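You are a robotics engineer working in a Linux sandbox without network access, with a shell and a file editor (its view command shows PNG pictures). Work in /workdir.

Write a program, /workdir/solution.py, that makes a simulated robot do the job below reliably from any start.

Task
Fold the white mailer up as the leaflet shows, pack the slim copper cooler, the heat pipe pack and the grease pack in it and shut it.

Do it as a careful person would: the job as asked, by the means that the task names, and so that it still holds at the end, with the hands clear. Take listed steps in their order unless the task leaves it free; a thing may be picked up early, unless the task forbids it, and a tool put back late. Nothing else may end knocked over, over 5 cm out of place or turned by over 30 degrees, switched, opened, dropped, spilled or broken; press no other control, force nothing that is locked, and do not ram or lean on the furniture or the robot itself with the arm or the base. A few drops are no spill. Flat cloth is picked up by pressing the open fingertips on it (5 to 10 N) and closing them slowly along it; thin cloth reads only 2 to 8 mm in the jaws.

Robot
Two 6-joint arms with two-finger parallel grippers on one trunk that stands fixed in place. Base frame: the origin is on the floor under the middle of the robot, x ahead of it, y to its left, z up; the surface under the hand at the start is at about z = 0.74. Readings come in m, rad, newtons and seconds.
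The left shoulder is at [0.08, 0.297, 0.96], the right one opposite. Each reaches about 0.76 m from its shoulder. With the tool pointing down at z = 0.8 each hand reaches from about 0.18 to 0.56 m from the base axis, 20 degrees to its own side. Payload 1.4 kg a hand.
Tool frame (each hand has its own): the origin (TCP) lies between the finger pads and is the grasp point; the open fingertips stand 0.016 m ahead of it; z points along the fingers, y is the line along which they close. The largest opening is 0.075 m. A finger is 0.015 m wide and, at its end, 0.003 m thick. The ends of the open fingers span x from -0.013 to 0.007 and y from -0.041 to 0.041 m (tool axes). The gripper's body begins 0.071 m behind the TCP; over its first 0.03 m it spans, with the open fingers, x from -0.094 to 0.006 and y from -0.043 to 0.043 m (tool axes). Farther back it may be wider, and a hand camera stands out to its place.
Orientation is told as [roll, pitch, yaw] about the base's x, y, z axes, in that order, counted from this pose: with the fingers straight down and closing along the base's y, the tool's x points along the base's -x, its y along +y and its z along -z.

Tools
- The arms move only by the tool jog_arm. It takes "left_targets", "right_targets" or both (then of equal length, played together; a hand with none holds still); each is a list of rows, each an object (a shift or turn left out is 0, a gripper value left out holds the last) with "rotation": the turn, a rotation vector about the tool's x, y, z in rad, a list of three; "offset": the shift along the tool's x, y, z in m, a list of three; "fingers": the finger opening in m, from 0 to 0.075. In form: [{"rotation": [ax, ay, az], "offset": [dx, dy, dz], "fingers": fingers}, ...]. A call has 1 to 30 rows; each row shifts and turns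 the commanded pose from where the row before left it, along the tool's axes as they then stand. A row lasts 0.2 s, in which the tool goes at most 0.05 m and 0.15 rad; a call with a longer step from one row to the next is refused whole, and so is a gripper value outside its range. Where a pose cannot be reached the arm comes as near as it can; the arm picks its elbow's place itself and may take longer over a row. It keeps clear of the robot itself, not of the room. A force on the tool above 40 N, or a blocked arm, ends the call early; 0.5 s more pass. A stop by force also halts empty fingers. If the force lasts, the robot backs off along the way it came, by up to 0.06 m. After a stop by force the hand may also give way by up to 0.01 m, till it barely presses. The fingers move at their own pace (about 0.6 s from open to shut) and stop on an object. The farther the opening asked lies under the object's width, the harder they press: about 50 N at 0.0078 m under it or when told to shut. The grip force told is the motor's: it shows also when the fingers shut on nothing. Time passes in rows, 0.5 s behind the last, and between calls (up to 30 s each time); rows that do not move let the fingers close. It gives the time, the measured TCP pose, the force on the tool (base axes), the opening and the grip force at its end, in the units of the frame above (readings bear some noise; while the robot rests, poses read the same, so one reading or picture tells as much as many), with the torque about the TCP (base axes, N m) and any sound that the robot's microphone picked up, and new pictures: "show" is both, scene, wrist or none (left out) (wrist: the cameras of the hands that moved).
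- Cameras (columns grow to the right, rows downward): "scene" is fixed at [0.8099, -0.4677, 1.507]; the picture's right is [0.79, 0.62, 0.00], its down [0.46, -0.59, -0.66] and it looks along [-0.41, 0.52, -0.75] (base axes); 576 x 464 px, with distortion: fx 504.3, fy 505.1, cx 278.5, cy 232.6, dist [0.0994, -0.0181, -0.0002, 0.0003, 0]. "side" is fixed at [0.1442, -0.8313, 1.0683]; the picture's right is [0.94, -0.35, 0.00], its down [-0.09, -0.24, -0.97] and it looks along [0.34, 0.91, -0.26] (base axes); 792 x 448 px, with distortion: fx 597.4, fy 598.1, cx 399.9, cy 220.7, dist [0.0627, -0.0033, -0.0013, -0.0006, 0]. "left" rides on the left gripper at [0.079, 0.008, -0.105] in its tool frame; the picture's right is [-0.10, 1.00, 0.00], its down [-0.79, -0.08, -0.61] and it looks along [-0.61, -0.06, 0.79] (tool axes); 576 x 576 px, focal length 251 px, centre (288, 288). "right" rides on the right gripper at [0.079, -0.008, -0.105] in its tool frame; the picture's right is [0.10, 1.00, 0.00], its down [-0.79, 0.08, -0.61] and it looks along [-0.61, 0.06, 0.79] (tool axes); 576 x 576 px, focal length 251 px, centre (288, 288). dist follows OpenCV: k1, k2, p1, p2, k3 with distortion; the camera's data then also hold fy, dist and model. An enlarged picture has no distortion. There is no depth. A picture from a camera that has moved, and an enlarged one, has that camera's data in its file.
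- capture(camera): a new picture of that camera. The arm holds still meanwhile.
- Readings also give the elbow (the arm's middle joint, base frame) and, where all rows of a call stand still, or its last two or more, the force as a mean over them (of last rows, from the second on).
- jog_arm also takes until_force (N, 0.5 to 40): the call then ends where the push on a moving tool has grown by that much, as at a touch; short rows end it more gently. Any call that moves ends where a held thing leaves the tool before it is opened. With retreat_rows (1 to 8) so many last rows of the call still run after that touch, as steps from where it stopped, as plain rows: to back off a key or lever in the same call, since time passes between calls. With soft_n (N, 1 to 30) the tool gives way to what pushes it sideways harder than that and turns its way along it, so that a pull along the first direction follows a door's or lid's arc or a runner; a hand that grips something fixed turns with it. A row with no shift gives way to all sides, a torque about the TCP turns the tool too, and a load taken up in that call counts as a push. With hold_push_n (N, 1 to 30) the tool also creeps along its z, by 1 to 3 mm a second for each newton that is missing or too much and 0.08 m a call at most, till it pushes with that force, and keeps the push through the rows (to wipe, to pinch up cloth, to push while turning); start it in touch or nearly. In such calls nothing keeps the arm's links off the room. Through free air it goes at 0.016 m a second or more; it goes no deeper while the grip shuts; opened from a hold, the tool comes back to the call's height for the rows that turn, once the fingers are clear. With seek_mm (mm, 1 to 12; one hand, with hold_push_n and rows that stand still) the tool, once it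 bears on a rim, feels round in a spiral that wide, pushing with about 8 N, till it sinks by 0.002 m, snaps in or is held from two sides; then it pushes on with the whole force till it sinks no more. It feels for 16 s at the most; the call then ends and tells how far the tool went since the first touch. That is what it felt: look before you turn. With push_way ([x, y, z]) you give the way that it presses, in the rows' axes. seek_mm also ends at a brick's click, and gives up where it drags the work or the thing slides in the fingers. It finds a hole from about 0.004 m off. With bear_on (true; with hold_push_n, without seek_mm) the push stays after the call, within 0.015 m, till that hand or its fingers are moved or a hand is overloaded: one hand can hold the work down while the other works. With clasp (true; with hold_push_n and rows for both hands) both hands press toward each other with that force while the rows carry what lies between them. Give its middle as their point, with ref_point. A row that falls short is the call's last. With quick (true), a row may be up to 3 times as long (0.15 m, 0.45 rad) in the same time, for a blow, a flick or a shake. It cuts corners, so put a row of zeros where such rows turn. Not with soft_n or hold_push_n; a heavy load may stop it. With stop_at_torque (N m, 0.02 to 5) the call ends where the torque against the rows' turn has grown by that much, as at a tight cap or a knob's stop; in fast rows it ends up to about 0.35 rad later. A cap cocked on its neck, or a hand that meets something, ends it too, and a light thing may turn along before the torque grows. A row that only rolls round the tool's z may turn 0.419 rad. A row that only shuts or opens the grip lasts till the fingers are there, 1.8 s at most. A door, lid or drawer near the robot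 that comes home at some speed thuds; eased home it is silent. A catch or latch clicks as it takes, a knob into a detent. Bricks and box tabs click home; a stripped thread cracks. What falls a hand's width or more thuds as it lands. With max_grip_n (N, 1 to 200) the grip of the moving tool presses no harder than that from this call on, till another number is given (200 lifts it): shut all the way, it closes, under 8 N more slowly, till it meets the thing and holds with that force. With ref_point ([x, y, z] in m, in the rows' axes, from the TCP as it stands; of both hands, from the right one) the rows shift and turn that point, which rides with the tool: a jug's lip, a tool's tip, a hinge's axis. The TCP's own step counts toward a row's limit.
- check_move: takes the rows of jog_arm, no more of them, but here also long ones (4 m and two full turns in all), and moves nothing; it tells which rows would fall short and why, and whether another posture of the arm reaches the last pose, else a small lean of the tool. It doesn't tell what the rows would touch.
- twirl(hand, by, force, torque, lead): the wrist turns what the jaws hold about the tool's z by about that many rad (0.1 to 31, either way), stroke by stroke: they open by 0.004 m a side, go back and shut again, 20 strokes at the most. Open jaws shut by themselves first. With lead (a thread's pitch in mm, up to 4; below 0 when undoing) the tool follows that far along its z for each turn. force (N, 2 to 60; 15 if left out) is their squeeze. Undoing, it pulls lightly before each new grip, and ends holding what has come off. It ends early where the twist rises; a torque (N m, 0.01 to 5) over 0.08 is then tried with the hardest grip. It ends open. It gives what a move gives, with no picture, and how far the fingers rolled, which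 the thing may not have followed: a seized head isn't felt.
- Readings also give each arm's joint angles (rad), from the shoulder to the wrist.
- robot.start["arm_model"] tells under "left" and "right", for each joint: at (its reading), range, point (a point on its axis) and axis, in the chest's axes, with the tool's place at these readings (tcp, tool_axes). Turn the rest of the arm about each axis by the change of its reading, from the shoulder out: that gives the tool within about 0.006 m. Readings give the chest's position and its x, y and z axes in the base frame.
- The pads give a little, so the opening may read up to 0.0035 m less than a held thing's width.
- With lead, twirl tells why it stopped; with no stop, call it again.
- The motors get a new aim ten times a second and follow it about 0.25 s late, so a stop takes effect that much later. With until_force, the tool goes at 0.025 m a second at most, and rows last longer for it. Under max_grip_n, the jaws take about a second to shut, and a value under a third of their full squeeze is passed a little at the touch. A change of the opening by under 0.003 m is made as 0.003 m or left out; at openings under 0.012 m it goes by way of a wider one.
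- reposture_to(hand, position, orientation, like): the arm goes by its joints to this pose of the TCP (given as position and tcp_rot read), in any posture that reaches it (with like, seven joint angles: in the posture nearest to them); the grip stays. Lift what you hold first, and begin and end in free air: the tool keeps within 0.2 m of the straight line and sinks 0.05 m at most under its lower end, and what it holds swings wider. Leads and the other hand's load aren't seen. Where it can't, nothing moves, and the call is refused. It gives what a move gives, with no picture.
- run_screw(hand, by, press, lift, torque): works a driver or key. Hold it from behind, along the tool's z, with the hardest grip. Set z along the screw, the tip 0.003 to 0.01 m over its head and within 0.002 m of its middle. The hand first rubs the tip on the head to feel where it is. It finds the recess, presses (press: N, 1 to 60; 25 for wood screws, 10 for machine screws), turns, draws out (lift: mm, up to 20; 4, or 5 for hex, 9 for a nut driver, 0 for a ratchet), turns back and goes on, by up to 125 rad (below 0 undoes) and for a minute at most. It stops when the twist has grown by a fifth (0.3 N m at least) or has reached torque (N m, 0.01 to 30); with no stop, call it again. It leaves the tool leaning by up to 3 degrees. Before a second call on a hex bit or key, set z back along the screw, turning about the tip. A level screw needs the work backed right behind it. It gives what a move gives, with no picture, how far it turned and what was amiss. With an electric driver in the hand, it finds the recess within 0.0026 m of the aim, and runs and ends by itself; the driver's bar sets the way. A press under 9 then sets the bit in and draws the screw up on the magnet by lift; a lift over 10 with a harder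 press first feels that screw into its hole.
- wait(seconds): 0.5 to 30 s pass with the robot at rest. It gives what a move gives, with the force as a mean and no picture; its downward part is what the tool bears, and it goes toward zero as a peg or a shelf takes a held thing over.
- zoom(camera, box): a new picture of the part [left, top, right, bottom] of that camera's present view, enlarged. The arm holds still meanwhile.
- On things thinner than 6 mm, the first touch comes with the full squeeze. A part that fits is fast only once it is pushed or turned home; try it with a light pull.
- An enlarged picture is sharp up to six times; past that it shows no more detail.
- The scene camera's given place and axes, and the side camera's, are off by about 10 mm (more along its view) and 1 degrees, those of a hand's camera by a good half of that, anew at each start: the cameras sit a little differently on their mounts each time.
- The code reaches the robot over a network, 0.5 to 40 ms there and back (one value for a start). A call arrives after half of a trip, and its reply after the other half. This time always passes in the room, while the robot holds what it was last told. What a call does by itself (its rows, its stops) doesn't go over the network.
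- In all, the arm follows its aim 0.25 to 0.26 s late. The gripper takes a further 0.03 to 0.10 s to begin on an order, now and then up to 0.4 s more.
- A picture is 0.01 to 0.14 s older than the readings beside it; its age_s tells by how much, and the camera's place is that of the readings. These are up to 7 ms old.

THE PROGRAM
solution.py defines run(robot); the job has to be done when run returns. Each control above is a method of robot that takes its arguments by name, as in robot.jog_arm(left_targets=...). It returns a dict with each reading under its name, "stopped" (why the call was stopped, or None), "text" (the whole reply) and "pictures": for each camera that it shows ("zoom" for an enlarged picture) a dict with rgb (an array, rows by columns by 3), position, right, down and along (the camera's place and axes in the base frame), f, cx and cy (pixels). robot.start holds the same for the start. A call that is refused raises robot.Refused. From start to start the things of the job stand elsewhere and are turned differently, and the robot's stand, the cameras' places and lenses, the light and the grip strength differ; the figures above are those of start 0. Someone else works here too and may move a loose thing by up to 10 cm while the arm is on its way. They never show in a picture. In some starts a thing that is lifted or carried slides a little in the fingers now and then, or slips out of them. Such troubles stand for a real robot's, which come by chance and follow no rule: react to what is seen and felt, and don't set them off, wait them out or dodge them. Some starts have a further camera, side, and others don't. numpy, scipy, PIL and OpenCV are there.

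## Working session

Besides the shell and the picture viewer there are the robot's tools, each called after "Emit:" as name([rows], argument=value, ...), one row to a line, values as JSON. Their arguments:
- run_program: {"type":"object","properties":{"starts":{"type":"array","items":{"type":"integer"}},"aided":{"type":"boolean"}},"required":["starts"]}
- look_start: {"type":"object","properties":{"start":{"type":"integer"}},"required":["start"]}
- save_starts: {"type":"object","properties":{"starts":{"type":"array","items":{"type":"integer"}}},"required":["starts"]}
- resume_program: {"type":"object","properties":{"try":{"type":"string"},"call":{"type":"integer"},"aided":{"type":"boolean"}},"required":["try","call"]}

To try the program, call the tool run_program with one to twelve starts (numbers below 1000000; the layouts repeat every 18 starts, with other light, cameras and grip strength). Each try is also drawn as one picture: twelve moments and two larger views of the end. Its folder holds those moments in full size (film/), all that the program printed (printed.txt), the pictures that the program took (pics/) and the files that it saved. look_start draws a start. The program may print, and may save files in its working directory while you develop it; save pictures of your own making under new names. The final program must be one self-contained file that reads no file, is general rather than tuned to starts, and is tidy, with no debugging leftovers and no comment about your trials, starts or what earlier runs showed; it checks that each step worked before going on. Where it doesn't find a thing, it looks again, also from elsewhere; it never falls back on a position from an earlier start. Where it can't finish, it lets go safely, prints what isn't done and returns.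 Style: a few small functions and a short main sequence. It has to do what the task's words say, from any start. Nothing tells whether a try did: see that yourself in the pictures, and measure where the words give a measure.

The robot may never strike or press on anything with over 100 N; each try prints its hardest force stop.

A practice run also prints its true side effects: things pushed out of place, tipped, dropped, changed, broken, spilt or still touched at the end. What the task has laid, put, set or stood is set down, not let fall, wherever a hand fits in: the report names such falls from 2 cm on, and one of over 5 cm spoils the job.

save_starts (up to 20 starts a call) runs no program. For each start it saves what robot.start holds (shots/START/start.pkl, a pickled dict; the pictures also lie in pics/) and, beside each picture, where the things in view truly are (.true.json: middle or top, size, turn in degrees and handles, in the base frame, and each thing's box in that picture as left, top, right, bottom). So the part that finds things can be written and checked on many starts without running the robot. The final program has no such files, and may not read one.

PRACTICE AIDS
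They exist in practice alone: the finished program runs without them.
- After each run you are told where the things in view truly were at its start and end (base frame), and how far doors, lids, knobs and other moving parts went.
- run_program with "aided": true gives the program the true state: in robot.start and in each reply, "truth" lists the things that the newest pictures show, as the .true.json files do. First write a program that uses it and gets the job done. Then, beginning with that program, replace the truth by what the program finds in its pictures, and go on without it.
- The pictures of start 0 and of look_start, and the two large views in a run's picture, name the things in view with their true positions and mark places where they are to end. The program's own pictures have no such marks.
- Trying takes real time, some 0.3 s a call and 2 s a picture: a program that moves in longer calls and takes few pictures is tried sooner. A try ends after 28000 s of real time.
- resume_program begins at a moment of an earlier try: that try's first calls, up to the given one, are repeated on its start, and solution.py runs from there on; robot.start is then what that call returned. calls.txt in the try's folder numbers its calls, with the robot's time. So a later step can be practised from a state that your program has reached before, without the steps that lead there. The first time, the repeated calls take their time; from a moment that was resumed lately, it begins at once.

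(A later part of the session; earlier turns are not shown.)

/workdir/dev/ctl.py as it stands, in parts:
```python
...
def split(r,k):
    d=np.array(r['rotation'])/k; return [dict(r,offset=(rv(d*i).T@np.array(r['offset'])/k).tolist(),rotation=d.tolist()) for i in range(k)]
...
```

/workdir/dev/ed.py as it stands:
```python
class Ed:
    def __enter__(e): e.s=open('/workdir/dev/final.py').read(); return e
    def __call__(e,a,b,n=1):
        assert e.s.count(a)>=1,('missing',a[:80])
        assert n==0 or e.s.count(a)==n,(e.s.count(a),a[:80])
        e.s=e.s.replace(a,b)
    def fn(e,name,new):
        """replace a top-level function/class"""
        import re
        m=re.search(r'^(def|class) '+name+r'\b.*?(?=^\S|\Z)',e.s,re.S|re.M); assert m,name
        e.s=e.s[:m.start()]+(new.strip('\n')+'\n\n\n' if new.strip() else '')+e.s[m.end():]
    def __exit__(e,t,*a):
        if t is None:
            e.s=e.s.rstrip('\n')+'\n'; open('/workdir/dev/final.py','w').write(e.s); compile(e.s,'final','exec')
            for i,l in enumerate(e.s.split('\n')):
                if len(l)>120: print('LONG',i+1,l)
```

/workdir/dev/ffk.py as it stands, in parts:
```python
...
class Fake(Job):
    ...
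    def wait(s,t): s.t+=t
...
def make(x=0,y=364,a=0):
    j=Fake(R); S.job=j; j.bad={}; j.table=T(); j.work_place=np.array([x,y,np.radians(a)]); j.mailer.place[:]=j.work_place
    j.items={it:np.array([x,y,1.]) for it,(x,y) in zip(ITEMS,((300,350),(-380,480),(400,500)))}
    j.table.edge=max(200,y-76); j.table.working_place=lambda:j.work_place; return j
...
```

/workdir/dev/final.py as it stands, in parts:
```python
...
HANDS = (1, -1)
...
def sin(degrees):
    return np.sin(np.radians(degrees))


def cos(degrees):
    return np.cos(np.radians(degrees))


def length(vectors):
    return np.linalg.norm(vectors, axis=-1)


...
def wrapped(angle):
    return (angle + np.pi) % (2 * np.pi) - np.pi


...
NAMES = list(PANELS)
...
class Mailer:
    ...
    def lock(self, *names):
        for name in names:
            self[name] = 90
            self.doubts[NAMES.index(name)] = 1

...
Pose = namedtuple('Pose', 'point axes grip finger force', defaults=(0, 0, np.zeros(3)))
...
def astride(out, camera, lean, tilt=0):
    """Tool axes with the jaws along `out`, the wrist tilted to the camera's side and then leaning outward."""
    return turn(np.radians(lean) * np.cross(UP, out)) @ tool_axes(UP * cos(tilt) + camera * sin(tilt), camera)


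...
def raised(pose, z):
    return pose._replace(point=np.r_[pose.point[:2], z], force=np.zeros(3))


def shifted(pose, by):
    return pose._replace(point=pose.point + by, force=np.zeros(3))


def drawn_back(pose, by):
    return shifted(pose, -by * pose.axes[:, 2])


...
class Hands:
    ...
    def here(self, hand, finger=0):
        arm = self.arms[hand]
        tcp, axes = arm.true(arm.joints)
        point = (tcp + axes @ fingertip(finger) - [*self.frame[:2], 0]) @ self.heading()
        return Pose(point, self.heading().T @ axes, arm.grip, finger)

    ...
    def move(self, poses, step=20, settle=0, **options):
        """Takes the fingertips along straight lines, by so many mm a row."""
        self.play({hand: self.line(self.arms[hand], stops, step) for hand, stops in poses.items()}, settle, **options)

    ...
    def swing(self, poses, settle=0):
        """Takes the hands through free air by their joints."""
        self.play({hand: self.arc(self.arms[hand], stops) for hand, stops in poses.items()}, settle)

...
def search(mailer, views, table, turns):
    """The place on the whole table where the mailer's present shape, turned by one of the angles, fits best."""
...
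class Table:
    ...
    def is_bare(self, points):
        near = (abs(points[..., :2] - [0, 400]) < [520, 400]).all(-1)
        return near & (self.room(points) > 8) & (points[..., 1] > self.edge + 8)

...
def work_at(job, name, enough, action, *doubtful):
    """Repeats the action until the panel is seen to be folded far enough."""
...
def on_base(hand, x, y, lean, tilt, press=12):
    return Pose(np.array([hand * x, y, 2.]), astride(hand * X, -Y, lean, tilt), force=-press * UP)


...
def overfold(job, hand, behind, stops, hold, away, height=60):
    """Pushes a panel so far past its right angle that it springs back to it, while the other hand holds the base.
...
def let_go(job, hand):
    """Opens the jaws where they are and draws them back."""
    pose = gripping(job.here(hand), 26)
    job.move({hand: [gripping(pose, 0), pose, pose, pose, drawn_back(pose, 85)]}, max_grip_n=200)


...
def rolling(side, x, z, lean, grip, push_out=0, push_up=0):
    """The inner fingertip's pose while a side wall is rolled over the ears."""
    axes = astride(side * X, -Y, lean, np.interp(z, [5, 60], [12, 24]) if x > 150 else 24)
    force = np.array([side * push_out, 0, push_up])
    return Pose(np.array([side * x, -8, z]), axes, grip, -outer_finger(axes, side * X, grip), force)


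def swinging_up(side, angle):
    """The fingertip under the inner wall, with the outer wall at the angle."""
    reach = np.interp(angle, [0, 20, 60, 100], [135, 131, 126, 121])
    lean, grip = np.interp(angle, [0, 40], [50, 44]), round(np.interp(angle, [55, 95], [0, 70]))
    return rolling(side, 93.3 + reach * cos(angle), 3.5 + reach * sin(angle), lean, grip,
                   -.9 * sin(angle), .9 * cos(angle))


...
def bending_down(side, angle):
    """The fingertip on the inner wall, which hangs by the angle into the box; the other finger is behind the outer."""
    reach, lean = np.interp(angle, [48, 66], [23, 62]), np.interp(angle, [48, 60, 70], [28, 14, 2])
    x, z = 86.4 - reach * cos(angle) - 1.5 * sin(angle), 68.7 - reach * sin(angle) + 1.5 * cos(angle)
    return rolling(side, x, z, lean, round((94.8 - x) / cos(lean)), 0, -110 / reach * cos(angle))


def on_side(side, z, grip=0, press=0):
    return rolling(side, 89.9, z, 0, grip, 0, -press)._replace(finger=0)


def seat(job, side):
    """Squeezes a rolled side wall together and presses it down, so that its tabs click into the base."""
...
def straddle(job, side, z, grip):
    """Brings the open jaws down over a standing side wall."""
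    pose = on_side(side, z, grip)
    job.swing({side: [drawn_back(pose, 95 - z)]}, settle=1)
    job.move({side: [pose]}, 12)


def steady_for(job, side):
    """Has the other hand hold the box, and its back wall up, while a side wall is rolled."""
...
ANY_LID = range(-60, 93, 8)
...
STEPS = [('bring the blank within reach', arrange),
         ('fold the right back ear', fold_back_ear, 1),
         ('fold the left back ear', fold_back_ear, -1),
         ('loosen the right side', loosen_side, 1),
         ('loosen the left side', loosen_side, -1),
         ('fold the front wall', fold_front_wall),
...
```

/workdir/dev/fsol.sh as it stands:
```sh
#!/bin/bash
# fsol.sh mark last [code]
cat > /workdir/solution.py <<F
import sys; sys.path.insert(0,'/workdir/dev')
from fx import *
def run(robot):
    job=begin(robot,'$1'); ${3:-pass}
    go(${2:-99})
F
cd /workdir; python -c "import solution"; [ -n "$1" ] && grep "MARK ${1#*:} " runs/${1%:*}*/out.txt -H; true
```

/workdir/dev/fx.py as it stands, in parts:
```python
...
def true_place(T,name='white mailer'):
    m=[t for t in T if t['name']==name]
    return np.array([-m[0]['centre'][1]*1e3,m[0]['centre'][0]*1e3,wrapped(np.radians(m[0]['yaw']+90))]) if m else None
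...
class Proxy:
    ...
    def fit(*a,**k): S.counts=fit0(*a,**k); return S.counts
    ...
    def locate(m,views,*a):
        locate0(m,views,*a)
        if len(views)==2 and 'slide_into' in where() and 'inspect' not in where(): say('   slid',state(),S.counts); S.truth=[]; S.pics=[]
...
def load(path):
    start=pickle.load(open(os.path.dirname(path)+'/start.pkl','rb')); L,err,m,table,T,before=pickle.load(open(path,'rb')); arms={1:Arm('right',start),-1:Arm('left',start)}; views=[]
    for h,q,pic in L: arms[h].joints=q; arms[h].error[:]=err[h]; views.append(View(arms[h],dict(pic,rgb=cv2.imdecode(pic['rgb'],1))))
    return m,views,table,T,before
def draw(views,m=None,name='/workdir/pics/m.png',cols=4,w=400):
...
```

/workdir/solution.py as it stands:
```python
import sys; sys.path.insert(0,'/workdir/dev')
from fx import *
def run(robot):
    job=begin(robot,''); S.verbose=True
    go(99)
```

```bash
cd /workdir/runs/111_start33; awk '/ n15 /{f=1} / n20 /{print; exit} f' out.txt | grep -v raise_back | cut -c1-135 | tr -s ' ' | head -90
```

```text
 n15 t=624 inspect at [ 1.5 377.5 4. ] err [ -1.5 -11.5 0. ] F=88/89 fe+=-22/-23 fe-=-22/-23 c=142
--- MARK 5 call 685 t 624 F 22 cpu 60 (fold the front wall)
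 R [ 146. -104. 23.] e [-0.8 -1.6 -0.2] F [-0. -0. -1.] w 0.0 M [-210. 30. -60.] rot [-0.3 -0.1 0.2] overfold:1218>
 L [-35. 0. 8.] e [0.2 1. 1.5] F [-4. -6. 2.] w 0.0 M [-30. 160. 120.] rot [ 0.3 -0.2 0.3] overfold:1218>
 R [ 146. -104. 15.] e [-2.1 0.6 -0.3] F [-1. -3. 6.] w 0.0 M [ -0. -60. 60.] rot [ 0. -0.1 -0.2] overfold:1219>
 L [-35. 0. 2.] e [-2. -3.7 -2.2] F [-2. -3. 17.] w 0.0 M [-20. 90. 20.] rot [-0.2 0.6 0. ] overfold:1219>
 R [ 122. -101. 15.] e [ 9.5 -4.9 0.8] F [ 8. -4. 2.] w 0.0 M [ 300. 150. -120.] rot [-1.8 -1.4 -0.8] overfold:1221>
 L [-37. -4. -0.] e [0.7 1.3 1.4] F [ 3. 6. 13.] w 0.0 M [-180. 130. 40.] rot [0.6 0.1 0.2] overfold:1221>
 R [109. -28. 15.] e [-3.9 1.7 1.4] F [ 2. -4. 1.] w 0.0 M [ -10. -120. 50.] rot [0.4 0.2 0.1] overfold:1221>
 L [-37. -4. -0.] e [0.4 1. 1.2] F [ 1. 3. 13.] w 0.0 M [-140. 90. -40.] rot [ 0.7 -0. 0.2] overfold:1221>
 R [ 70. -20. 15.] e [ 10.9 -10.8 -9.2] F [10. 6. -2.] w 0.0 M [-70. 40. 140.] rot [-2.9 -2.3 -0.9] overfold:1221>
 L [-37. -4. -0.] e [-0.2 0.3 0.8] F [ 2. 5. 12.] w 0.0 M [-190. 70. 40.] rot [0.6 0.1 0. ] overfold:1221>
 R [ 53. -27. 15.] e [ 3.1 -2.6 -8. ] F [ 4. 6. -2.] w 0.0 M [-80. -10. 80.] rot [-0.7 -1.8 -0.4] overfold:1221>
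 L [-37. -4. -0.] e [-7. -0. 1.5] F [ 0. 1. 14.] w 0.0 M [-30. 110. 40.] rot [0.3 1.2 0.1] overfold:1221>
 R [ 52. -28. 15.] e [ 1.3 -0.6 -7.4] F [ 3. 5. -8.] w 0.0 M [ 20. -110. -20.] rot [-0.1 -1.5 -0.1] overfold:1221>
 L [-37. -4. -0.] e [-6. -0.2 2.2] F [-2. 1. 11.] w 0.0 M [-40. 70. -80.] rot [0.2 0.9 0.1] overfold:1221>
 R [118. -22. 15.] e [-1.4 0.6 1.3] F [-3. -6. 3.] w 0.0 M [ 70. -120. -40.] rot [0.3 0.1 0. ] overfold:1224>
 R [118. -22. 110.] e [-1.8 -1.2 -1.3] F [-2. 1. -4.] w 0.0 M [ 70. -90. -90.] rot [0.1 0.2 0. ] overfold:1225>
 L [-37. -4. 110.] e [-2.5 0.2 -2.5] F [ 0. 1. -4.] w 0.0 M [180. -10. -10.] rot [-0.7 0.2 0.2] overfold:1225>
 n16 t=662 inspect at [ -6.8 374.8 2.8] err [ -0.8 -11.2 -0.2] F=71/71 fe+=75/87 fe-=-16/-16 c=172
--- MARK 6 call 718 t 662 F 17 cpu 62 (fold the right front ear)
 L [-146. -104. 23.] e [ 0.5 0.8 -0. ] F [ 2. -4. 2.] w 0.0 M [-190. 100. 30.] rot [ 0.2 -0.1 0.1] overfold:1218>
 R [35. 0. 8.] e [ 0.4 2. -0.4] F [-3. 5. -0.] w 0.0 M [-100. -120. -100.] rot [ 0.3 -0.1 -0.3] overfold:1218>
 L [-146. -104. 15.] e [1.3 0.1 2. ] F [-2. -1. 4.] w 0.0 M [-80. 70. -80.] rot [-0.2 0.1 0.3] overfold:1219>
 R [35. 0. 2.] e [ 0. -1. -0.7] F [-1. 2. 17.] w 0.0 M [-170. -130. 10.] rot [ 0. -0.6 0.1] overfold:1219>
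 L [-122. -101. 15.] e [-11.4 -4.4 1.6] F [-11. -5. 7.] w 0.0 M [ 240. -130. 90.] rot [-2. 1.9 1.1] overfold:1221>
 R [35. -1. 1.] e [ 0.8 0.2 -0.2] F [-1. 5. 18.] w 0.0 M [ -80. -120. -10.] rot [ 0.1 -0.5 -0.1] overfold:1221>
 L [-109. -28. 15.] e [ 2.4 0.1 -0.2] F [-3. -5. 4.] w 0.0 M [ 10. -80. -80.] rot [ 0.2 0. -0.5] overfold:1221>
 R [35. -1. 1.] e [ 0.6 -0. -0.1] F [-1. 2. 16.] w 0.0 M [-170. -160. -70.] rot [ 0.1 -0.4 0.1] overfold:1221>
 L [-70. -20. 15.] e [ 2.8 -2.4 -2.6] F [-2. 7. -5.] w 0.0 M [ -50. -90. -140.] rot [ 0.1 0.3 -0.5] overfold:1221>
 R [35. -1. 1.] e [ 0.3 0.1 -0.1] F [ 1. 2. 17.] w 0.0 M [-150. -130. -40.] rot [ 0.1 -0.3 0.1] overfold:1221>
 L [-53. -27. 15.] e [ 1.1 -1.1 -0.2] F [-1. 6. -6.] w 0.0 M [ -50. -40. -110.] rot [ 0.1 -0.3 -0.4] overfold:1221>
 R [35. -1. 1.] e [ 0.3 0.1 -0.1] F [ 1. 0. 16.] w 0.0 M [-150. -200. -90.] rot [ 0.1 -0.3 0.1] overfold:1221>
 L [-52. -28. 15.] e [ 0.2 -0.9 -1.1] F [-1. 5. -6.] w 0.0 M [-80. -20. -80.] rot [-0. 0.1 -0.1] overfold:1221>
 R [35. -1. 1.] e [ 0.3 0.1 -0.1] F [ 2. 0. 16.] w 0.0 M [-110. -110. -20.] rot [ 0.1 -0.3 0.1] overfold:1221>
 L [-118. -22. 15.] e [-0.8 -0.6 0.4] F [ 1. -6. 3.] w 0.0 M [ 40. 100. 110.] rot [ 0.2 -0.1 0.1] overfold:1224>
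 L [-118. -22. 110.] e [-0.4 -1.2 -0.5] F [ 1. 1. -5.] w 0.0 M [20. 70. 60.] rot [ 0.1 -0.3 -0.4] overfold:1225>
 R [ 35. -1. 110.] e [ 1.4 0.5 -5.1] F [ 0. 1. -4.] w 0.0 M [130. 10. -40.] rot [-0.3 -0.2 -0.3] overfold:1225>
 n17 t=698 inspect at [ -5.6 374.9 3.3] err [ -0.6 -11.1 0.3] F=84/74 fe+=75/87 fe-=87/93 c=160
--- MARK 7 call 751 t 698 F 19 cpu 65 (fold the left front ear)
 R [ 55. -86. 48.] e [-1.1 0.4 -0.1] F [-3. 3. -2.] w 75.0 M [ -70. -150. -150.] rot [ 0.2 0.2 -0.2] overfold:1218>
 L [-35. 0. 8.] e [ 0.8 2.3 -0.7] F [-4. -8. 2.] w 0.0 M [-30. 110. 130.] rot [0.5 0. 0. ] overfold:1218>
 R [ 55. -86. 40.] e [ 1.5 -3.3 -3.7] F [2. 0. 5.] w 75.0 M [-100. -80. 120.] rot [-0.4 -0.5 -0.3] overfold:1219>
 L [-35. 0. 2.] e [ 0.6 -0.3 -2. ] F [ 2. 3. 17.] w 0.0 M [-180. 160. 0.] rot [ 0.3 0.4 -0.4] overfold:1219>
 R [ 55. -72. 51.] e [-1.7 -1.1 -1.1] F [-1. -1. -6.] w 75.0 M [ 120. 60. -160.] rot [ 0.3 -0.3 0.2] overfold:1221>
 L [-34. -0. -0.] e [ 1. -0.2 0. ] F [ 1. 3. 19.] w 0.0 M [-170. 230. -30.] rot [ 0.3 0.3 -0.4] overfold:1221>
 R [ 55. -57. 53.] e [1.1 0.3 0.1] F [ 3. -7. 3.] w 75.0 M [-100. -40. -140.] rot [ 0.5 -0.6 -0.4] overfold:1221>
 L [-34. -0. -0.] e [0.2 0.9 0.1] F [ 0. 2. 19.] w 0.0 M [-180. 220. 50.] rot [ 0.3 0.2 -0.2] overfold:1221>
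 R [ 55. -54. 53.] e [ 1.1 -2.5 -0.7] F [ 2. -8. 3.] w 75.0 M [-210. -140. -120.] rot [-0.1 -0.4 0.1] overfold:1221>
 L [-34. -0. -0.] e [0.4 0.8 0.2] F [ 1. 2. 18.] w 0.0 M [-160. 160. 10.] rot [ 0.3 0.2 -0.2] overfold:1221>
 R [ 55. -86. 40.] e [ 3.1 -1.4 -3.2] F [1. 1. 5.] w 75.0 M [-120. -120. 130.] rot [-0.2 -0.5 -0.5] overfold:1224>
 R [ 55. -86. 110.] e [-0.1 0.4 -0.6] F [-1. 2. -5.] w 75.0 M [100. 110. 10.] rot [ 0.2 -0.1 -0.3] overfold:1225>
 L [-34. -0. 110.] e [-0.5 -3.3 -2.6] F [-0. 0. -5.] w 0.0 M [160. 30. -20.] rot [-0.6 0. -0.1] overfold:1225>
 n18 t=731 inspect at [ -6.2 374.9 3.2] err [ -1.2 -11.1 0.2] F=88/89 fe+=75/84 c=160
--- MARK 8 call 780 t 731 F 19 cpu 68 (set the front wall upright)
 L [-90. 92. 31.] e [-1.4 0.4 0.3] F [1. 0. 4.] w 2.1 M [-80. -10. 110.] rot [ 0.3 0.3 -0. ] pinch:1315>
 R [90. 73. 43.] e [ 0.7 0.2 -0.2] F [-2. -0. 4.] w 2.1 M [ -0. -10. -80.] rot [ 0.4 -0.2 0. ] pinch:1315>
 L [-90. 48. 43.] e [ 0.6 -1.7 -1.7] F [2. 1. 4.] w 2.1 M [ 0. 220. 10.] rot [-0.3 -0.2 -0.5] pinch:1315>
 R [ 92. 387. 105.] e [-1. 3. 2.2] F [ 0. 1. -4.] w 26.0 M [ 30. 100. 120.] rot [ 0.5 0.2 -0.3] rise:815>
 n19 t=778 inspect at [ -2.2 373.6 -0.1] err [ -1.2 -11.4 -0.1] B=89/87 c=84
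 R [250. -8. 10.] e [-1.1 -1.4 -0.1] F [-2. -5. 4.] w 0.0 M [-120. 140. -50.] rot [0. 0.1 0.1] roll:1410>
 R [228. -8. 4.] e [ 0.1 -4.6 0.2] F [ 4. 5. -5.] w 0.0 M [ -80. -110. 40.] rot [-0.5 0.6 -0.4] roll:1411>
 R [ 76. -8. 124.] e [-0.5 -3.1 -1.2] F [ 3. -0. 6.] w 70.3 M [-80. 20. 130.] rot [-0.5 0.2 0. ] roll:1412>
 R [72. -8. 52.] e [-2.1 1.7 5.1] F [ 1. -1. -0.] w 26.4 M [ 10. 220. -30.] rot [0.9 1.4 0. ] roll:1414>
 R [64. -8. 11.] e [-2.6 5.1 2.8] F [ 6. -3. 3.] w 30.0 M [ 50. 140. 150.] rot [ 1.4 0.7 -0.6] roll:1415>
 R [90. -8. 10.] e [-1.7 4.6 2.7] F [-5. 4. -4.] w 8.4 M [ -10. -180. -100.] rot [ 1.2 0.1 -0.6] seat:1393>
 R [90. -8. 10.] e [-1.7 4.6 2.7] F [-4. 4. -4.] w 8.4 M [ 0. -210. -130.] rot [ 1.2 0.1 -0.6] seat:1394>
 R [90. -8. 6.] e [-2.1 0.8 2.5] F [-2. -0. 20.] w 8.4 M [-240. -320. -130.] rot [ 0.5 0.2 -0.3] seat:1396>
 R [ 90. -43. 88.] e [ 0.3 0.7 -1.8] F [ 1. 3. -5.] w 26.2 M [ 50. 110. 110.] rot [ 0.3 -0.4 -0.5] seat:1398>
 R [ 87 -20 85] e [-0.4 -0.4 0.4] F [ 3. -5. -2.] w 0.0 M [ 120. -10. -130.] rot [-0.1 0.1 -0.1] seat:1400>
 R [ 87 -20 72] e [ 0.9 -6. -2.4] F [-1. -1. 25.] w 0.0 M [-110. -130. -90.] rot [-0.9 -0.1 0.3] seat:1402>
 R [ 87 -20 90] e [ 2.2 -1.1 -2.6] F [ 1. 0. -6.] w 0.0 M [ 40. 200. -50.] rot [ 0. -0.4 -0.1] seat:1403>
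 STOP stopped in row 9 (right hand): the force on the tool passed its limit at 46 N (the readings are from after the stop); the comma
 TROUBLE ('stopped in row 9 (right hand): the force on the tool passed its limit at 46 N (the readings are from after the stop); the 
 R [ 72. 357. 72.] e [-0.1 0.3 0.8] F [2. 0. 3.] w 60.0 M [-80. 40. 60.] rot [ 0.3 -0.2 0. ] withdraw:832>
 L [-97. 399. 26.] e [ 0.7 -5.3 -7.9] F [-0. 0. -4.] w 22.0 M [-140. 50. -120.] rot [-1. 0.3 -0.5] withdraw:832>
 R [ 75. 328. 144.] e [ 2.2 -1.5 -8.6] F [ 1. 2. -4.] w 60.0 M [ 40. 130. 90.] rot [-0.8 -0.6 -0.6] withdraw:835>
 L [-95. 352. 86.] e [ 0.9 -2.6 -2.2] F [ 3. 5. -2.] w 22.0 M [ 10. -90. -110.] rot [-0.7 0. -0.6] withdraw:835>
 n20 t=836 inspect at [ -8.8 384.5 3.9] err [-0.8 -9.5 0.9] F=82/81 fe+=80/85 i+=70/57 o+=51/50 t+=31/87 c=105
```

```bash
cd /workdir/runs; for d in 111*; do echo -n "$d "; awk '/MARK 5 /{f=1} /MARK 8 /{f=0} f' $d/out.txt | grep -E "\[ *-?(122|109|70|52)\. +-(101|28|20)\. +15|inspect" | sed -E 's/.* e (\[[^]]*\]).*/\1/; s/.*err \[[^]]*\]/|/; s/ c=.*/|/' | tr -d '\n' | tr -s ' ' | sed -E 's/\.[0-9]//g; s/\.//g'; echo; done; for d in 111*; do echo -n "$d "; grep -E "roll:141[45]|seat:1396|seat:1402|SOUND" $d/out.txt | grep -v "STOP\|TROUBLE" | sed -E 's/.* e (\[[^]]*\]).*/\1/; s/SOUND ([a-z, ]*) .*seat:([0-9]*).*/\1@\2/' | tr -d '\n' | tr -s ' ' | sed -E 's/\.[0-9]//g; s/\.//g'; echo; done
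```

```text
111_start19 [ 5 -7 -0][ 0 5 -0][-2 -1 -1][ 0 -0 -0]| F=84/84 fe+=87/88|[-5 -4 1][-1 2 -0][ 0 -1 -1][ 0 -0 -0]| fe-=85/88|| F=92/92|
111_start20 [ 4 -7 2][ 1 2 -1][-0 -1 -3 ][ 0 -0 -0]| F=86/85 fe+=87/87|[-5 -3 0][ 0 5 -3][ 0 -2 -2][ 1 -0 -0]| fe-=88/90|
111_start24 [ 3 -9 0][-0 4 -0][ 0 -0 -1][-1 -0 -0]| F=85/84 fe+=87/88|[ -2 -10 1][2 7 1][ 0 -0 -4 ][ 0 0 -0]| fe-=87/88|
111_start26 [ 8 -6 1 ][-2 0 1][-1 0 -3][-0 -0 -0]| F=84/84 fe+=87/87|[ -4 -14 -1][3 9 1][ 1 0 -2][ 0 -0 -1]| fe-=88/89|
111_start28 [ 4 -7 1][0 3 1][-0 -0 -3][-1 -1 -0 ]| F=85/85 fe+=88/87|[-3 -7 -1][-0 4 1 ][ 0 -2 -1][ 1 -0 -0]| fe-=88/89|| F=92/92|
111_start30 [ 5 -7 1][-1 2 2][ 0 -2 -6][-0 -0 -1]| F=85/85 fe+=88/90|[-3 -9 1][-1 3 1][-1 -0 -3][ 0 -0 -0]| fe-=87/85|
111_start33 [ 9 -4 0][-3 1 1][ 10 -10 -9][ 1 -0 -7]| F=71/71 fe+=75/87 fe-=-16/-16|[-11 -4 1][ 2 0 -0][ 2 -2 -2][ 0 -0 -1]| F=84/74 fe+=75/87 fe-=87/93|| F=88/89 fe+=75/84|
111_start34 [ 2 -7 2][ 0 4 -1][-0 0 -2][ 0 -0 -1]| F=84/84 fe+=88/86|[-3 -6 0][ 0 10 -0][ 1 -3 -5][ 1 0 -1 ]| fe-=87/88|
111_start19 [-2 5 4][-2 8 3] click, click@1396[-2 4 -3][ 3 -4 -4][2 4 9][2 8 6] click, click@1396[-0 3 -3][-5 -4 -3]
111_start20 [-3 2 4][-1 7 4] click, click@1396[-1 2 -5][ 3 -6 -6][2 2 5][2 8 0] click, click@1396[ 1 4 -4][-1 -5 -6]
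111_start24 [-2 -0 3][-2 5 2] click, click@1396[-1 0 -4][ 3 -6 -5 ][3 2 4][2 6 3] click, click@1396[ 2 3 -2][ 0 -4 -3]
111_start26 [-3 2 7 ][-2 6 3] click, click@1396[-2 3 -4][ 3 -5 -4][1 1 1][1 4 1] click, click@1396[ 0 0 -4][-3 -7 -5]
111_start28 [-1 1 1 ][-2 4 1] click, click@1396[-2 3 -2][ 4 -6 -3][1 0 4 ][0 4 2] click, click@1396[-0 2 -3][-3 -6 -3]
111_start30 [-2 0 5 ][-2 5 2] click, click@1396[-1 3 -2][ 3 -7 -2][2 1 5][1 6 3 ] click, click@1396[-0 4 -2][-7 -6 -3]
111_start33 [-2 1 5][-2 5 2][-2 0 2][ 0 -6 -2][ 4 -8 -13][ 2 -6 -3 ][ 2 -7 -5][ 25 -39 -44][ 3 -11 -4][ 28 -38 -44][ 0 -8 -4][ 28 -41 -45]
111_start34 [-4 1 5][-3 7 3] click, click@1396[-2 4 -3][ 1 -4 -3][2 2 2][2 8 2 ] click, click@1396[ 2 3 -4][ 0 -4 -5]
```

```bash
cd /workdir/dev; cat > /tmp/c4.py <<'EOF'
from fx import *
import copy
for d in sorted(glob.glob('/workdir/runs/111*')):
    out=''
    for f in sorted(glob.glob(d+'/n*_inspect.pkl')):
        L=pickle.load(open(f,'rb'))
        if len({h for h,_,_ in L[0]})==1:
            m,views,table,T,b=load(f); k=3 if b['outer',-1]>60 else 2; views=views[:k]
            locate(b,views,table,range(-48,49,6)); c=fit(b,views,(14,9,6,4,3),folds=True); p=true_place(T)
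            out+=f' {f[-15:-12]} {c} {np.r_[(b.place-p)[:2],57.3*wrapped(b.place[2]-p[2])]}'
    print(d[-7:],out)
m,views,table,T,b=load(glob.glob('/workdir/runs/111_start30/n16*')[0]); views=views[:2]; locate(b,views,table,range(-48,49,6)); c=fit(b,views,(14,9,6,4,3),folds=True); draw(views,b,w=560)
EOF
python - < /tmp/c4.py
```

```text
start19  n14 [74 83] [-2.9 -2.4 -0.4] n16 [58 96] [-2.9 -3.1  0.4]
start20  n15 [74 70] [  3.1 -15.1  -0.1] n17 [44 72] [  3.9 -14.7   0. ]
start24  n16 [82 91] [ 4.8 -5.3 -0.3] n18 [47 53] [ 5.5 -5.2 -0.2]
start26  n17 [85 89] [ -1.9 -11.3   0.6] n19 [62 45] [ -0.6 -10.7  -0.2]
start28  n15 [ 83 127] [-0.9  2.4 -0.1] n17 [56 70] [-2.2  2.1  0.4]
start30  n14 [ 60 113] [-3.   4.5  1.2] n16 [41 50] [-3.5  8.1  0.8] n18 [51 44] [-2.9  7.3  0.9] n20 [40 60] [-3.4  8.2  0.7]
start33  n19 [89 80] [ -1.2 -11.4  -0.1] n22 [48 16] [ 44.8 -14.9   1.1] n25 [100  59] [-0.1 -5.6 -1.5]
start34  n13 [83 89] [ 2.3 -9.4  0.5] n15 [67 46] [ 2.7 -8.5 -0.3]
```

View /workdir/pics/m.png

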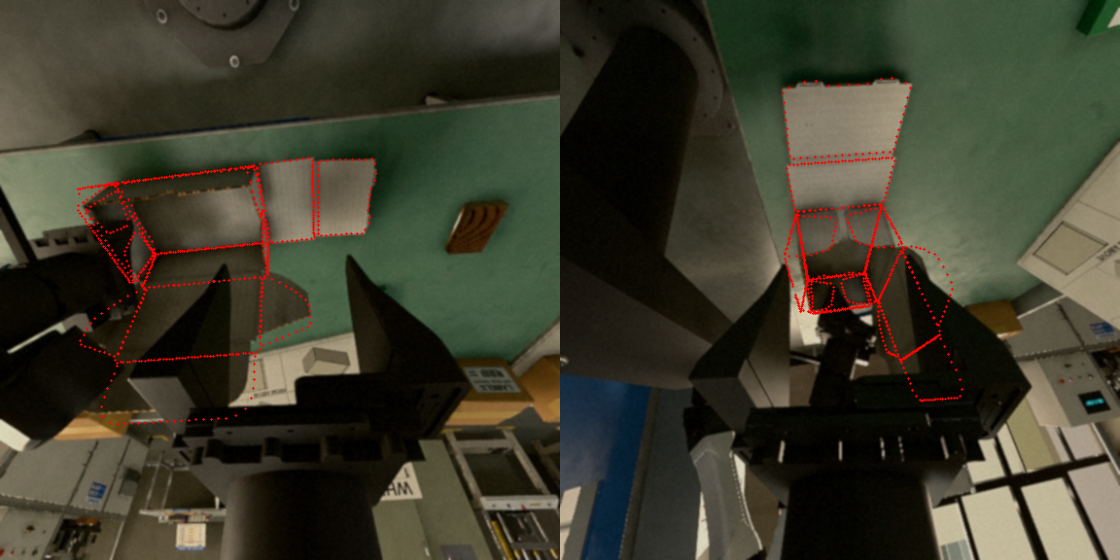

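```bash
cd /workdir/runs; cat > /workdir/dev/pr.py <<'EOF'
import sys,glob,re
for d in sorted(sum([glob.glob(f'/workdir/runs/{p}*') for p in sys.argv[1:]],[])):
    seg=[];k=1
    for l in open(d+'/out.txt'):
        if 'MARK' in l: k=int(l.split()[2])+1
        if 'prise:' in l and ' e [' in l: seg.append(l)
        if 'inspect' in l and seg:
            rows=[(x.split('prise:')[1][:4],[float(v) for v in re.search(r' e \[(.*?)\]',x)[1].split()],float(re.search(r' w (\S+)',x)[1]),[float(v) for v in re.search(r' F \[(.*?)\]',x)[1].split()]) for x in seg]
            ids=sorted({r[0] for r in rows}); n=len(rows)-6
            f=lambda v:'('+' '.join('%3.0f'%x for x in v)+')'
            shut,roll=rows[-4],rows[-3]
            print(d[-2:],k,'n%2d'%n,'press',f(rows[1][1]),'shut',f(shut[1]),'w%.0f'%shut[2],'roll',f(roll[1]),f(roll[3]),'w%.0f'%roll[2],'|',' '.join(re.findall(r'(?:be[+-]|i[+-]|F)=\S+',l)),re.search(r'at (\[.*?\])',l)[1].replace('  ',' '))
            seg=[]
EOF
python /workdir/dev/pr.py 111 | sort -k2,2 -s
```

```text
19 1 n 3 press (  2  -3  -1) shut ( -0  -4  -2) w54 roll (  1   1  -0) (  4  -5  20) w48 | be+=13/12 [ -2.5 367.1  0.9]
20 1 n 2 press (  3  -5  -3) shut ( -0  -7  -4) w54 roll (  1   1  -0) (  2  -4  20) w49 | be+=10/10 [ -3. 356.3  0.1]
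24 1 n 1 press (  3  -4  -3) shut (  1  -4  -2) w54 roll (  1   0  -0) (  4  -4  21) w49 | be+=13/13 [ -1. 366.6 -0.2]
26 1 n 2 press (  2  -2  -2) shut (  0  -2  -2) w54 roll ( -4   1  -6) (  2  -4  18) w24 | be+=4/3 [ 1.7 368.2 -0.1]
26 1 n 2 press (  3  -2  -2) shut (  0  -2  -2) w54 roll (  0   0  -1) (  3  -4  21) w49 | be+=14/14 [ 2.4 368.1 -0.2]
28 1 n 2 press (  3  -2   0) shut (  1  -3  -0) w55 roll (  2   0  -0) (  3  -4  21) w48 | be+=12/12 [ 0. 367.9 -0.3]
30 1 n 2 press (  4  -2   1) shut (  2  -3   0) w56 roll ( -0   0  -1) (  3  -3  20) w50 | be+=12/12 [ 0.2 368.7  1.3]
33 1 n 3 press (  2  -2  -1) shut ( -2  -3  -1) w54 roll (  1   1  -1) (  2  -4  20) w48 | be+=12/12 [ 0. 364.4 -1.1]
34 1 n 1 press (  4  -2  -0) shut (  2  -3  -1) w54 roll ( -0   1  -0) (  3  -5  21) w50 | be+=12/12 [ 1.7 365.  -2.2]
19 2 n 4 press ( -2   0  -0) shut ( -0  -1  -1) w58 roll ( -0   1  -0) ( -3  -3  20) w47 | be-=12/12 [ -0.3 367.2  0.9]
20 2 n 3 press ( -0  -3  -2) shut (  2  -3  -3) w55 roll (  5   0  -4) (  3   2  18) w31 | be-=5/5 [ -0.5 355.6 -0.3]
20 2 n 3 press ( -1  -3  -2) shut (  2  -3  -3) w55 roll ( -0   1   0) ( -2  -2  21) w49 | be-=16/16 [ 0.8 355.5 -0.5]
24 2 n 2 press ( -1  -2   0) shut (  1  -2  -1) w56 roll ( -1   1   0) ( -3  -5  21) w49 | be-=13/13 [ -0.4 366.4 -0.2]
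26 2 n 2 press ( -1  -2  -1) shut (  1  -2  -2) w56 roll (  6  -0  -5) ( -0  -3  19) w30 | be-=5/5 [ 6.4 367.2 -0.5]
26 2 n 2 press ( -3  -1  -2) shut ( -1  -3  -3) w55 roll ( -2   2  -1) ( -2  -5  21) w49 | be-=16/16 [ 6.1 367.2 -0.4]
28 2 n 3 press ( -3  -4   0) shut (  0  -5  -1) w55 roll ( -0   1   0) ( -2  -4  22) w50 | be-=12/12 [ 0.5 367.7 -0.2]
30 2 n 2 press ( -4  -4   1) shut ( -1  -4   1) w55 roll ( -1  -0  -0) (  0  -1  20) w48 | be-=13/13 [ 0.7 369.2  1.2]
33 2 n 3 press ( -3  -3  -3) shut (  1  -3  -3) w54 roll ( -1   1   0) ( -1  -2  21) w48 | be-=13/13 [ 1. 363.9 -0.9]
34 2 n 2 press ( -2  -3  -4) shut (  2  -4  -4) w54 roll ( -1   1  -0) ( -3  -3  21) w50 | be-=13/13 [ 3. 364.4 -2.2]
19 3 n 4 press (  1  -1  -0) shut ( -1  -2  -2) w69 roll ( -1   0   0) (  1  -1  19) w67 | i+=11/10 [ -2.1 368.  0.8]
20 3 n 4 press (  2  -3  -2) shut ( -2  -5  -3) w69 roll (  0   1  -0) (  1   0  19) w62 | i+=11/11 [ -1.6 355.9 -0.5]
24 3 n 3 press (  1  -3  -2) shut ( -1  -4  -3) w69 roll ( -1   0   0) (  2  -1  20) w67 | i+=11/10 [ -1.8 366.9 -0.3]
26 3 n 4 press (  1  -1  -1) shut ( -2  -2  -2) w69 roll (  2   0   0) (  1   1  18) w62 | i+=11/11 [ 5.2 367.9 -0.4]
28 3 n 3 press (  1  -2   0) shut ( -1  -3  -1) w71 roll ( -1   0   0) (  3  -1  18) w68 | i+=8/7 [ -0.4 368.3 -0.3]
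30 3 n 4 press (  1  -2   1) shut ( -1  -3   0) w70 roll ( -1   0  -0) (  2  -2  19) w67 | i+=11/11 [ -0.6 370.1  1.1]
33 3 n 4 press ( -1  -4  -1) shut ( -3  -4  -2) w70 roll (  2  -0  -1) (  3  -1  18) w62 | i+=12/12 [ 0.2 364.6 -1. ]
34 3 n 4 press (  2  -4  -0) shut ( -1  -5  -2) w69 roll ( -0  -0  -0) (  1  -2  17) w62 | i+=11/11 [ 0.3 365.1 -2.2]
19 4 n 4 press ( -2  -4   0) shut ( -0  -4  -1) w69 roll (  2   1   1) ( -2  -3  20) w68 | i-=7/7 [ -2.4 367.9  0.8]
20 4 n 4 press (  1  -1  -1) shut (  3  -1  -3) w71 roll (  0  -0  -0) ( -2  -2  20) w68 | i-=9/8 [ 1.9 355.7 -0.4]
24 4 n 4 press (  1  -1   0) shut (  3  -2  -1) w72 roll (  3   0  -2) ( -1  -1  18) w56 |  [ -6.8 366.3 -0.3]
24 4 n 3 press ( -0  -2  -0) shut (  1  -2  -1) w69 roll (  2   0   1) ( -2  -2  20) w68 | i-=9/9 [ -6.4 366.4 -0.2]
26 4 n 0 press ( -2  -1  -1) shut ( -2  -2  -2) w74 roll ( -1  -2  -2) ( -1  -3  22) w74 |  [ 5.1 368.7 -0.1]
26 4 n 4 press ( -2  -1  -1) shut (  1  -1  -2) w70 roll ( -1  -0  -1) ( -3  -3  19) w62 | i-=11/11 [ 6.5 368.  -0.1]
28 4 n 3 press ( -2  -4  -0) shut (  1  -5  -1) w70 roll (  2  -0   0) ( -2  -1  19) w68 | i-=11/11 [ -0.7 368.8 -0.3]
30 4 n 3 press ( -2  -5   1) shut ( -0  -5   0) w70 roll ( -0  -1  -0) ( -3  -2  20) w66 | i-=9/9 [ 0.3 370.  1.2]
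33 4 n 3 press ( -1  -3  -2) shut (  1  -4  -3) w70 roll (  1   0  -0) ( -2  -2  20) w67 | i-=8/8 [ 0.4 364.6 -1. ]
34 4 n 4 press (  0  -0  -2) shut (  3  -1  -3) w71 roll ( -1  -1  -1) ( -1  -2  18) w60 | i-=12/11 [ 1.9 365.8 -2.2]
19 5 n 0 press (  7  -7  -4) shut (  7  -3  -4) w65 roll (  1   2   2) (  1  -3  20) w64 | F=15/15 [ -3. 369.1  0.9]
20 5 n 2 press (  1  -5  -2) shut (  1  -4  -3) w67 roll ( -0   1   1) (  1  -2  19) w64 | F=13/13 [ 2.2 354.3 -0.6]
24 5 n 3 press (  3  -4  -1) shut (  3  -2  -3) w68 roll (  2   3  -2) (  1  -2  18) w51 | F=5/5 [ -2.6 357.5 -1.2]
24 5 n 3 press (  2  -4  -1) shut (  2  -2  -3) w68 roll (  0   1   1) (  0  -2  20) w64 | F=16/15 [ -2.5 356.7 -1.3]
26 5 n 0 press (  8  -5  -5) shut (  8  -2  -4) w66 roll ( -1   1   2) ( -1  -4  20) w64 | F=16/16 [ 6.3 368.4 -0. ]
28 5 n 0 press (  4  -7  -4) shut (  4  -3  -3) w65 roll (  0   1   2) ( -0  -4  19) w64 | F=15/14 [ -0.2 368.7 -0.3]
30 5 n 0 press (  6  -7  -3) shut (  5  -2  -3) w65 roll (  0   2   2) (  1  -3  19) w65 | F=15/15 [ 0.1 370.6  1.4]
33 5 n 4 press (  0  -4  -0) shut (  1  -2  -2) w68 roll (  1  -1  -4) (  0  -0  16) w40 | F=4/5 [ 4.4 355.8 -2.5]
33 5 n 4 press (  2  -4  -0) shut (  1  -1  -2) w69 roll (  1  -1  -4) (  1  -1  15) w43 |  [ 7.8 347.2 -3.9]
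33 5 n 3 press (  2  -4  -0) shut (  1  -2  -2) w67 roll (  2   1   2) (  1  -4  18) w64 | F=16/16 [ -1. 371.3  0.4]
34 5 n 2 press (  1  -4  -0) shut (  1  -2  -2) w67 roll ( -2   2   2) (  1  -3  18) w64 | F=13/13 [ 1.9 364.7 -2.2]
```

```bash
cd /workdir/dev; python - <<'EOF'
from ed import Ed
with Ed() as e:
    e("""    for _ in range(5):
        try:
            action()""","""    for _ in range(8):
        try:
            action()""")
    e("""        if fit(mailer, views, (14, 9, 6, 4, 3), folds=True).mean() > 50 and job.table.is_bare(mailer.place):""",
      """        found = fit(mailer, views, (14, 9, 6, 4, 3), folds=True).mean()
        if found > (50 if hands == HANDS else 35) and job.table.is_bare(mailer.place):""")
    e("""    behind(angle) is the fingertip's pose behind the panel; from there it goes to the pose `away`, and up.
""","""    behind(angle) is the fingertip's pose behind the panel; from there it goes to the pose `away`, and up.
    Tells whether the fingertip got to the last stop.
""")
    e("""    start = behind(stops[0])
""","""    start, end = behind(stops[0]), behind(stops[-1])
""")
    e("""    job.wait(4)
    back = [""","""    job.wait(4)
    arrived = length(job.here(hand, end.finger).point - end.point) < 5
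    back = [""")
    e("""    job.move({hand: [raised(away, 110)], -hand: [raised(hold, 2), raised(hold, height)]})
""","""    job.move({hand: [raised(away, 110)], -hand: [raised(hold, 2), raised(hold, height)]})
    return arrived
""")
    e.fn('fold_front_ear','''
def fold_front_ear(job, side):
    def behind(angle):
        angles = [-60, -45, -10, 30, 60, 90, 120, 150]
        x = np.interp(angle, angles, [146, 122, 127, 125, 109, 90, 70, 52])
        y = np.interp(angle, angles, [-104, -101, -72, -44, -28, -22, -20, -28])
        z = np.interp(angle, angles, [15, 15, 20, 26, 26, 25, 22, 17])
        lean, tilt = np.interp(angle, [-45, 30], [44, 52]), np.interp(angle, [-45, 0, 150], [-18, -8, 4])
        force = (Y * cos(angle) - side * X * sin(angle)) * np.interp(angle, [-30, 0], [0, 1.2])
        return Pose(np.array([side * x, y, z]), astride(side * X, -Y, lean, tilt), force=force)

    def action():
        stops, away = [-60, -45, 60, 120, 148, 150], shifted(behind(90), side * 28 * X)
        job.mailer[name] = 88 if overfold(job, side, behind, stops, on_base(-side, 35, 0, 12, 3), away, 110) else 40

    name = 'front ear', side
    work_at(job, name, 60, action, {name: range(-40, 41, 20)})
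''')
    e("""def bending_over(side, angle):""",'''def gathering(side, angle, grip=75):
    """The outer fingertip behind an outer wall that has sprung back to the angle."""
    reach, lean = np.interp(angle, [32, 90], [55, 44]), np.interp(angle, [32, 90], [52, 40])
    pose = rolling(side, 95 + reach * cos(angle), 1.5 + reach * sin(angle), lean, grip, -1.5 * sin(angle))
    return pose._replace(finger=-pose.finger)


def bending_over(side, angle):''')
    e.fn('roll','''
def swing_up(job, side):
    """Raises a flat side wall and bends its upper part over the two ears."""
    start = rolling(side, 250, 3.5, 50, 0)
    job.swing({side: [raised(start, 70)]})
    job.move({side: [raised(start, 10)]}, settle=1)
    job.move({side: [start, swinging_up(side, 0)]}, 8)
    job.move({side: [swinging_up(side, angle) for angle in np.linspace(0, 98, 16)[1:]]}, 14)
    job.mailer['outer', side], job.mailer['top', side], job.mailer['inner', side] = 50, 30, 70
    job.move({side: [bending_over(side, angle) for angle in range(18, 91, 9)]}, 10)


def gather_up(job, side):
    """Brings a side wall that was rolled, but has sprung open again, back over the ears."""
    job.swing({side: [drawn_back(gathering(side, 32), 70)]}, settle=1)
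    job.move({side: [gathering(side, angle) for angle in np.linspace(32, 90, 7)]}, 12)
    job.move({side: [gathering(side, 90, grip) for grip in range(70, 39, -6)]})


def roll(job, side):
    """Rolls a side wall over the two ears, until its inner part hangs in the box."""
    (swing_up if job.mailer['outer', side] < 25 else gather_up)(job, side)
    job.move({side: [bending_over(side, angle) for angle in range(100, 131, 10)]}, 10)
    job.move({side: [bending_down(side, angle) for angle in np.linspace(48, 70, 9)[1:]]}, 10)
''')
    e.fn('straddle','')
    e("""        straddle(job, 1, 25, 28)
        job.move({1: [on_side(1, 25)] * 3""","""        job.swing({1: [drawn_back(on_side(1, 25, 28), 70)]}, settle=1)
        job.move({1: [on_side(1, 25, 28)]}, 12)
        job.move({1: [on_side(1, 25)] * 3""")
    e("""            if job.mailer['outer', side] < 60:
                roll(job, side)
            else:
                straddle(job, side, 10, 40)
            seat(job, side)""","""            roll(job, side)
            seat(job, side)""")
    e("""    def lock(self, *names):
        for name in names:
            self[name] = 90""","""    def lock(self, *names, fold=90):
        for name in names:
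            self[name] = fold""")
    e("""    work_at(job, 'flap', 45, action, {'lid': ANY_LID, 'flap': range(0, 61, 12)})
""","""    work_at(job, 'flap', 45, action, {'lid': ANY_LID, 'flap': range(0, 61, 12)})
    job.mailer.lock('flap', fold=FLAP_AT_REST)
""")
    e("job.mailer['lid'], job.mailer['flap'] = -42, 58","job.mailer['lid'], job.mailer['flap'] = -40, FLAP_AT_REST")
    e("LID_LENGTH = 109.5\n","LID_LENGTH = 109.5\nFLAP_AT_REST = 56\n")
    e("""            self.doubts[NAMES.index(name)] = 1
""","""            self.doubts[NAMES.index(name)] = .5
""")
EOF
cat > /tmp/d1.py <<'EOF'
from ffk import *
for y in(350,365,395):
    j=make(0,y,0)
    for name,f,*a in F.STEPS[:9]: f(j,*a)
    F.steady_for(j,1); F.roll(j,1); F.seat(j,1); F.roll(j,1);F.seat(j,1); F.let_go(j,-1); F.steady_for(j,-1); F.roll(j,-1); F.seat(j,-1); F.roll(j,-1)
    print(y,j.bad)
EOF
python - < /tmp/d1.py; ./fsol.sh "111_start33:8" 9 "S.verbose=True; S.spy=['roll','seat']"
```

```text
350 {}
365 {}
395 {}
runs/111_start33/out.txt:--- MARK 8 call 780 t 731 F 19 cpu 68 (set the front wall upright)
```

Emit:
resume_program(try="111_start33", call=780, aided=true)

```text
start 33: the program ran to its end; ended at 1160 s after 474 calls; force stops 0; side effects: none; picture: runs/112_start33/film.png
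truly, at the start (base frame, m): white mailer middle [0.406, -0.028, 0.741], turned -108.0 degrees; slim copper cooler middle [0.375, 0.226, 0.748], turned -90.0 degrees; white mailer inside top [0.41, -0.029, 0.743], turned -108.0 degrees; heat pipe pack middle [0.506, -0.347, 0.748], turned -95.0 degrees; grease pack middle [0.544, 0.212, 0.748], turned -64.0 degrees; white mailer left front ear middle [0.357, 0.109, 0.741], turned to -0.0 degrees (shut 90.0, open 0.0); white mailer left inner wall middle [0.469, 0.164, 0.741], turned to 0.0 degrees (shut 90.0, open 0.0); white mailer left wall top middle [0.457, 0.129, 0.741], turned to 0.0 degrees (shut 90.0, open 0.0); white mailer left outer wall middle [0.446, 0.093, 0.741], turned to -0.0 degrees (shut 90.0, open 0.0); white mailer right front ear middle [0.286, -0.11, 0.741], turned to -0.0 degrees (shut 90.0, open 0.0); white mailer right wall top middle [0.355, -0.185, 0.741], turned to 0.0 degrees (shut 90.0, open 0.0); white mailer right outer wall middle [0.367, -0.149, 0.741], turned to -0.0 degrees (shut 90.0, open 0.0); white mailer right inner wall middle [0.344, -0.22, 0.741], turned to 0.0 degrees (shut 90.0, open 0.0); white mailer front wall middle [0.321, 0.0, 0.741], turned to 0.0 degrees (shut 90.0, open 0.0); white mailer right back ear middle [0.456, -0.165, 0.741], turned to 0.0 degrees (shut 90.0, open 0.0); white mailer left back ear middle [0.527, 0.054, 0.741], turned to 0.0 degrees (shut 90.0, open 0.0)
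truly, at the end (base frame, m): white mailer middle [0.327, 0.013, 0.753], turned -94.0 degrees; slim copper cooler middle [0.441, 0.397, 0.748], turned 180.0 degrees; white mailer inside top [0.331, 0.013, 0.754], turned -94.0 degrees; heat pipe pack middle [0.506, -0.347, 0.748], turned -95.0 degrees; grease pack middle [0.444, 0.52, 0.748], turned 1.0 degrees; white mailer left back ear middle [0.421, 0.096, 0.767], turned to 91.7 degrees (shut 90.0, open 0.0); white mailer left outer wall middle [0.336, 0.14, 0.754], turned to 0.6 degrees (shut 90.0, open 0.0); white mailer left front ear middle [0.308, 0.106, 0.794], turned to 86.5 degrees (shut 90.0, open 0.0); white mailer right wall top middle [0.326, -0.134, 0.799], turned to 37.1 degrees (shut 90.0, open 0.0); white mailer left wall top middle [0.339, 0.177, 0.754], turned to 0.1 degrees (shut 90.0, open 0.0); white mailer right inner wall middle [0.333, -0.108, 0.822], turned to 65.7 degrees (shut 90.0, open 0.0); white mailer back wall middle [0.416, 0.007, 0.742], turned to 12.3 degrees (shut 90.0, open 0.0); white mailer right front ear middle [0.294, -0.079, 0.793], turned to 81.2 degrees (shut 90.0, open 0.0); white mailer right outer wall middle [0.323, -0.107, 0.775], turned to 40.1 degrees (shut 90.0, open 0.0); white mailer left inner wall middle [0.342, 0.213, 0.759], turned to 8.4 degrees (shut 90.0, open 0.0); white mailer left lid wing middle [0.512, 0.107, 0.742], turned to 0.0 degrees (shut 90.0, open 0.0)
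truly, parts that move: white mailer left front ear turns from 90 (shut) to 0 (open) degrees: -0 at the start, -49 to 149.6 on the way, 86.5 at the end; white mailer left inner wall turns from 90 (shut) to 0 (open) degrees: 0 at the start, 0 to 26.4 on the way, 8.4 at the end; white mailer left wall top turns from 90 (shut) to 0 (open) degrees: 0 at the start, -0.1 to 6 on the way, 0.1 at the end; white mailer left outer wall turns from 90 (shut) to 0 (open) degrees: -0 at the start, -0.3 to 5.3 on the way, 0.6 at the end; white mailer right front ear turns from 90 (shut) to 0 (open) degrees: -0 at the start, -49 to 130.7 on the way, 81.2 at the end; white mailer right wall top turns from 90 (shut) to 0 (open) degrees: 0 at the start, -0.1 to 76.7 on the way, 37.1 at the end; white mailer right outer wall turns from 90 (shut) to 0 (open) degrees: -0 at the start, -0.1 to 90.4 on the way, 40.1 at the end; white mailer right inner wall turns from 90 (shut) to 0 (open) degrees: 0 at the start, 0 to 121.9 on the way, 65.7 at the end
```

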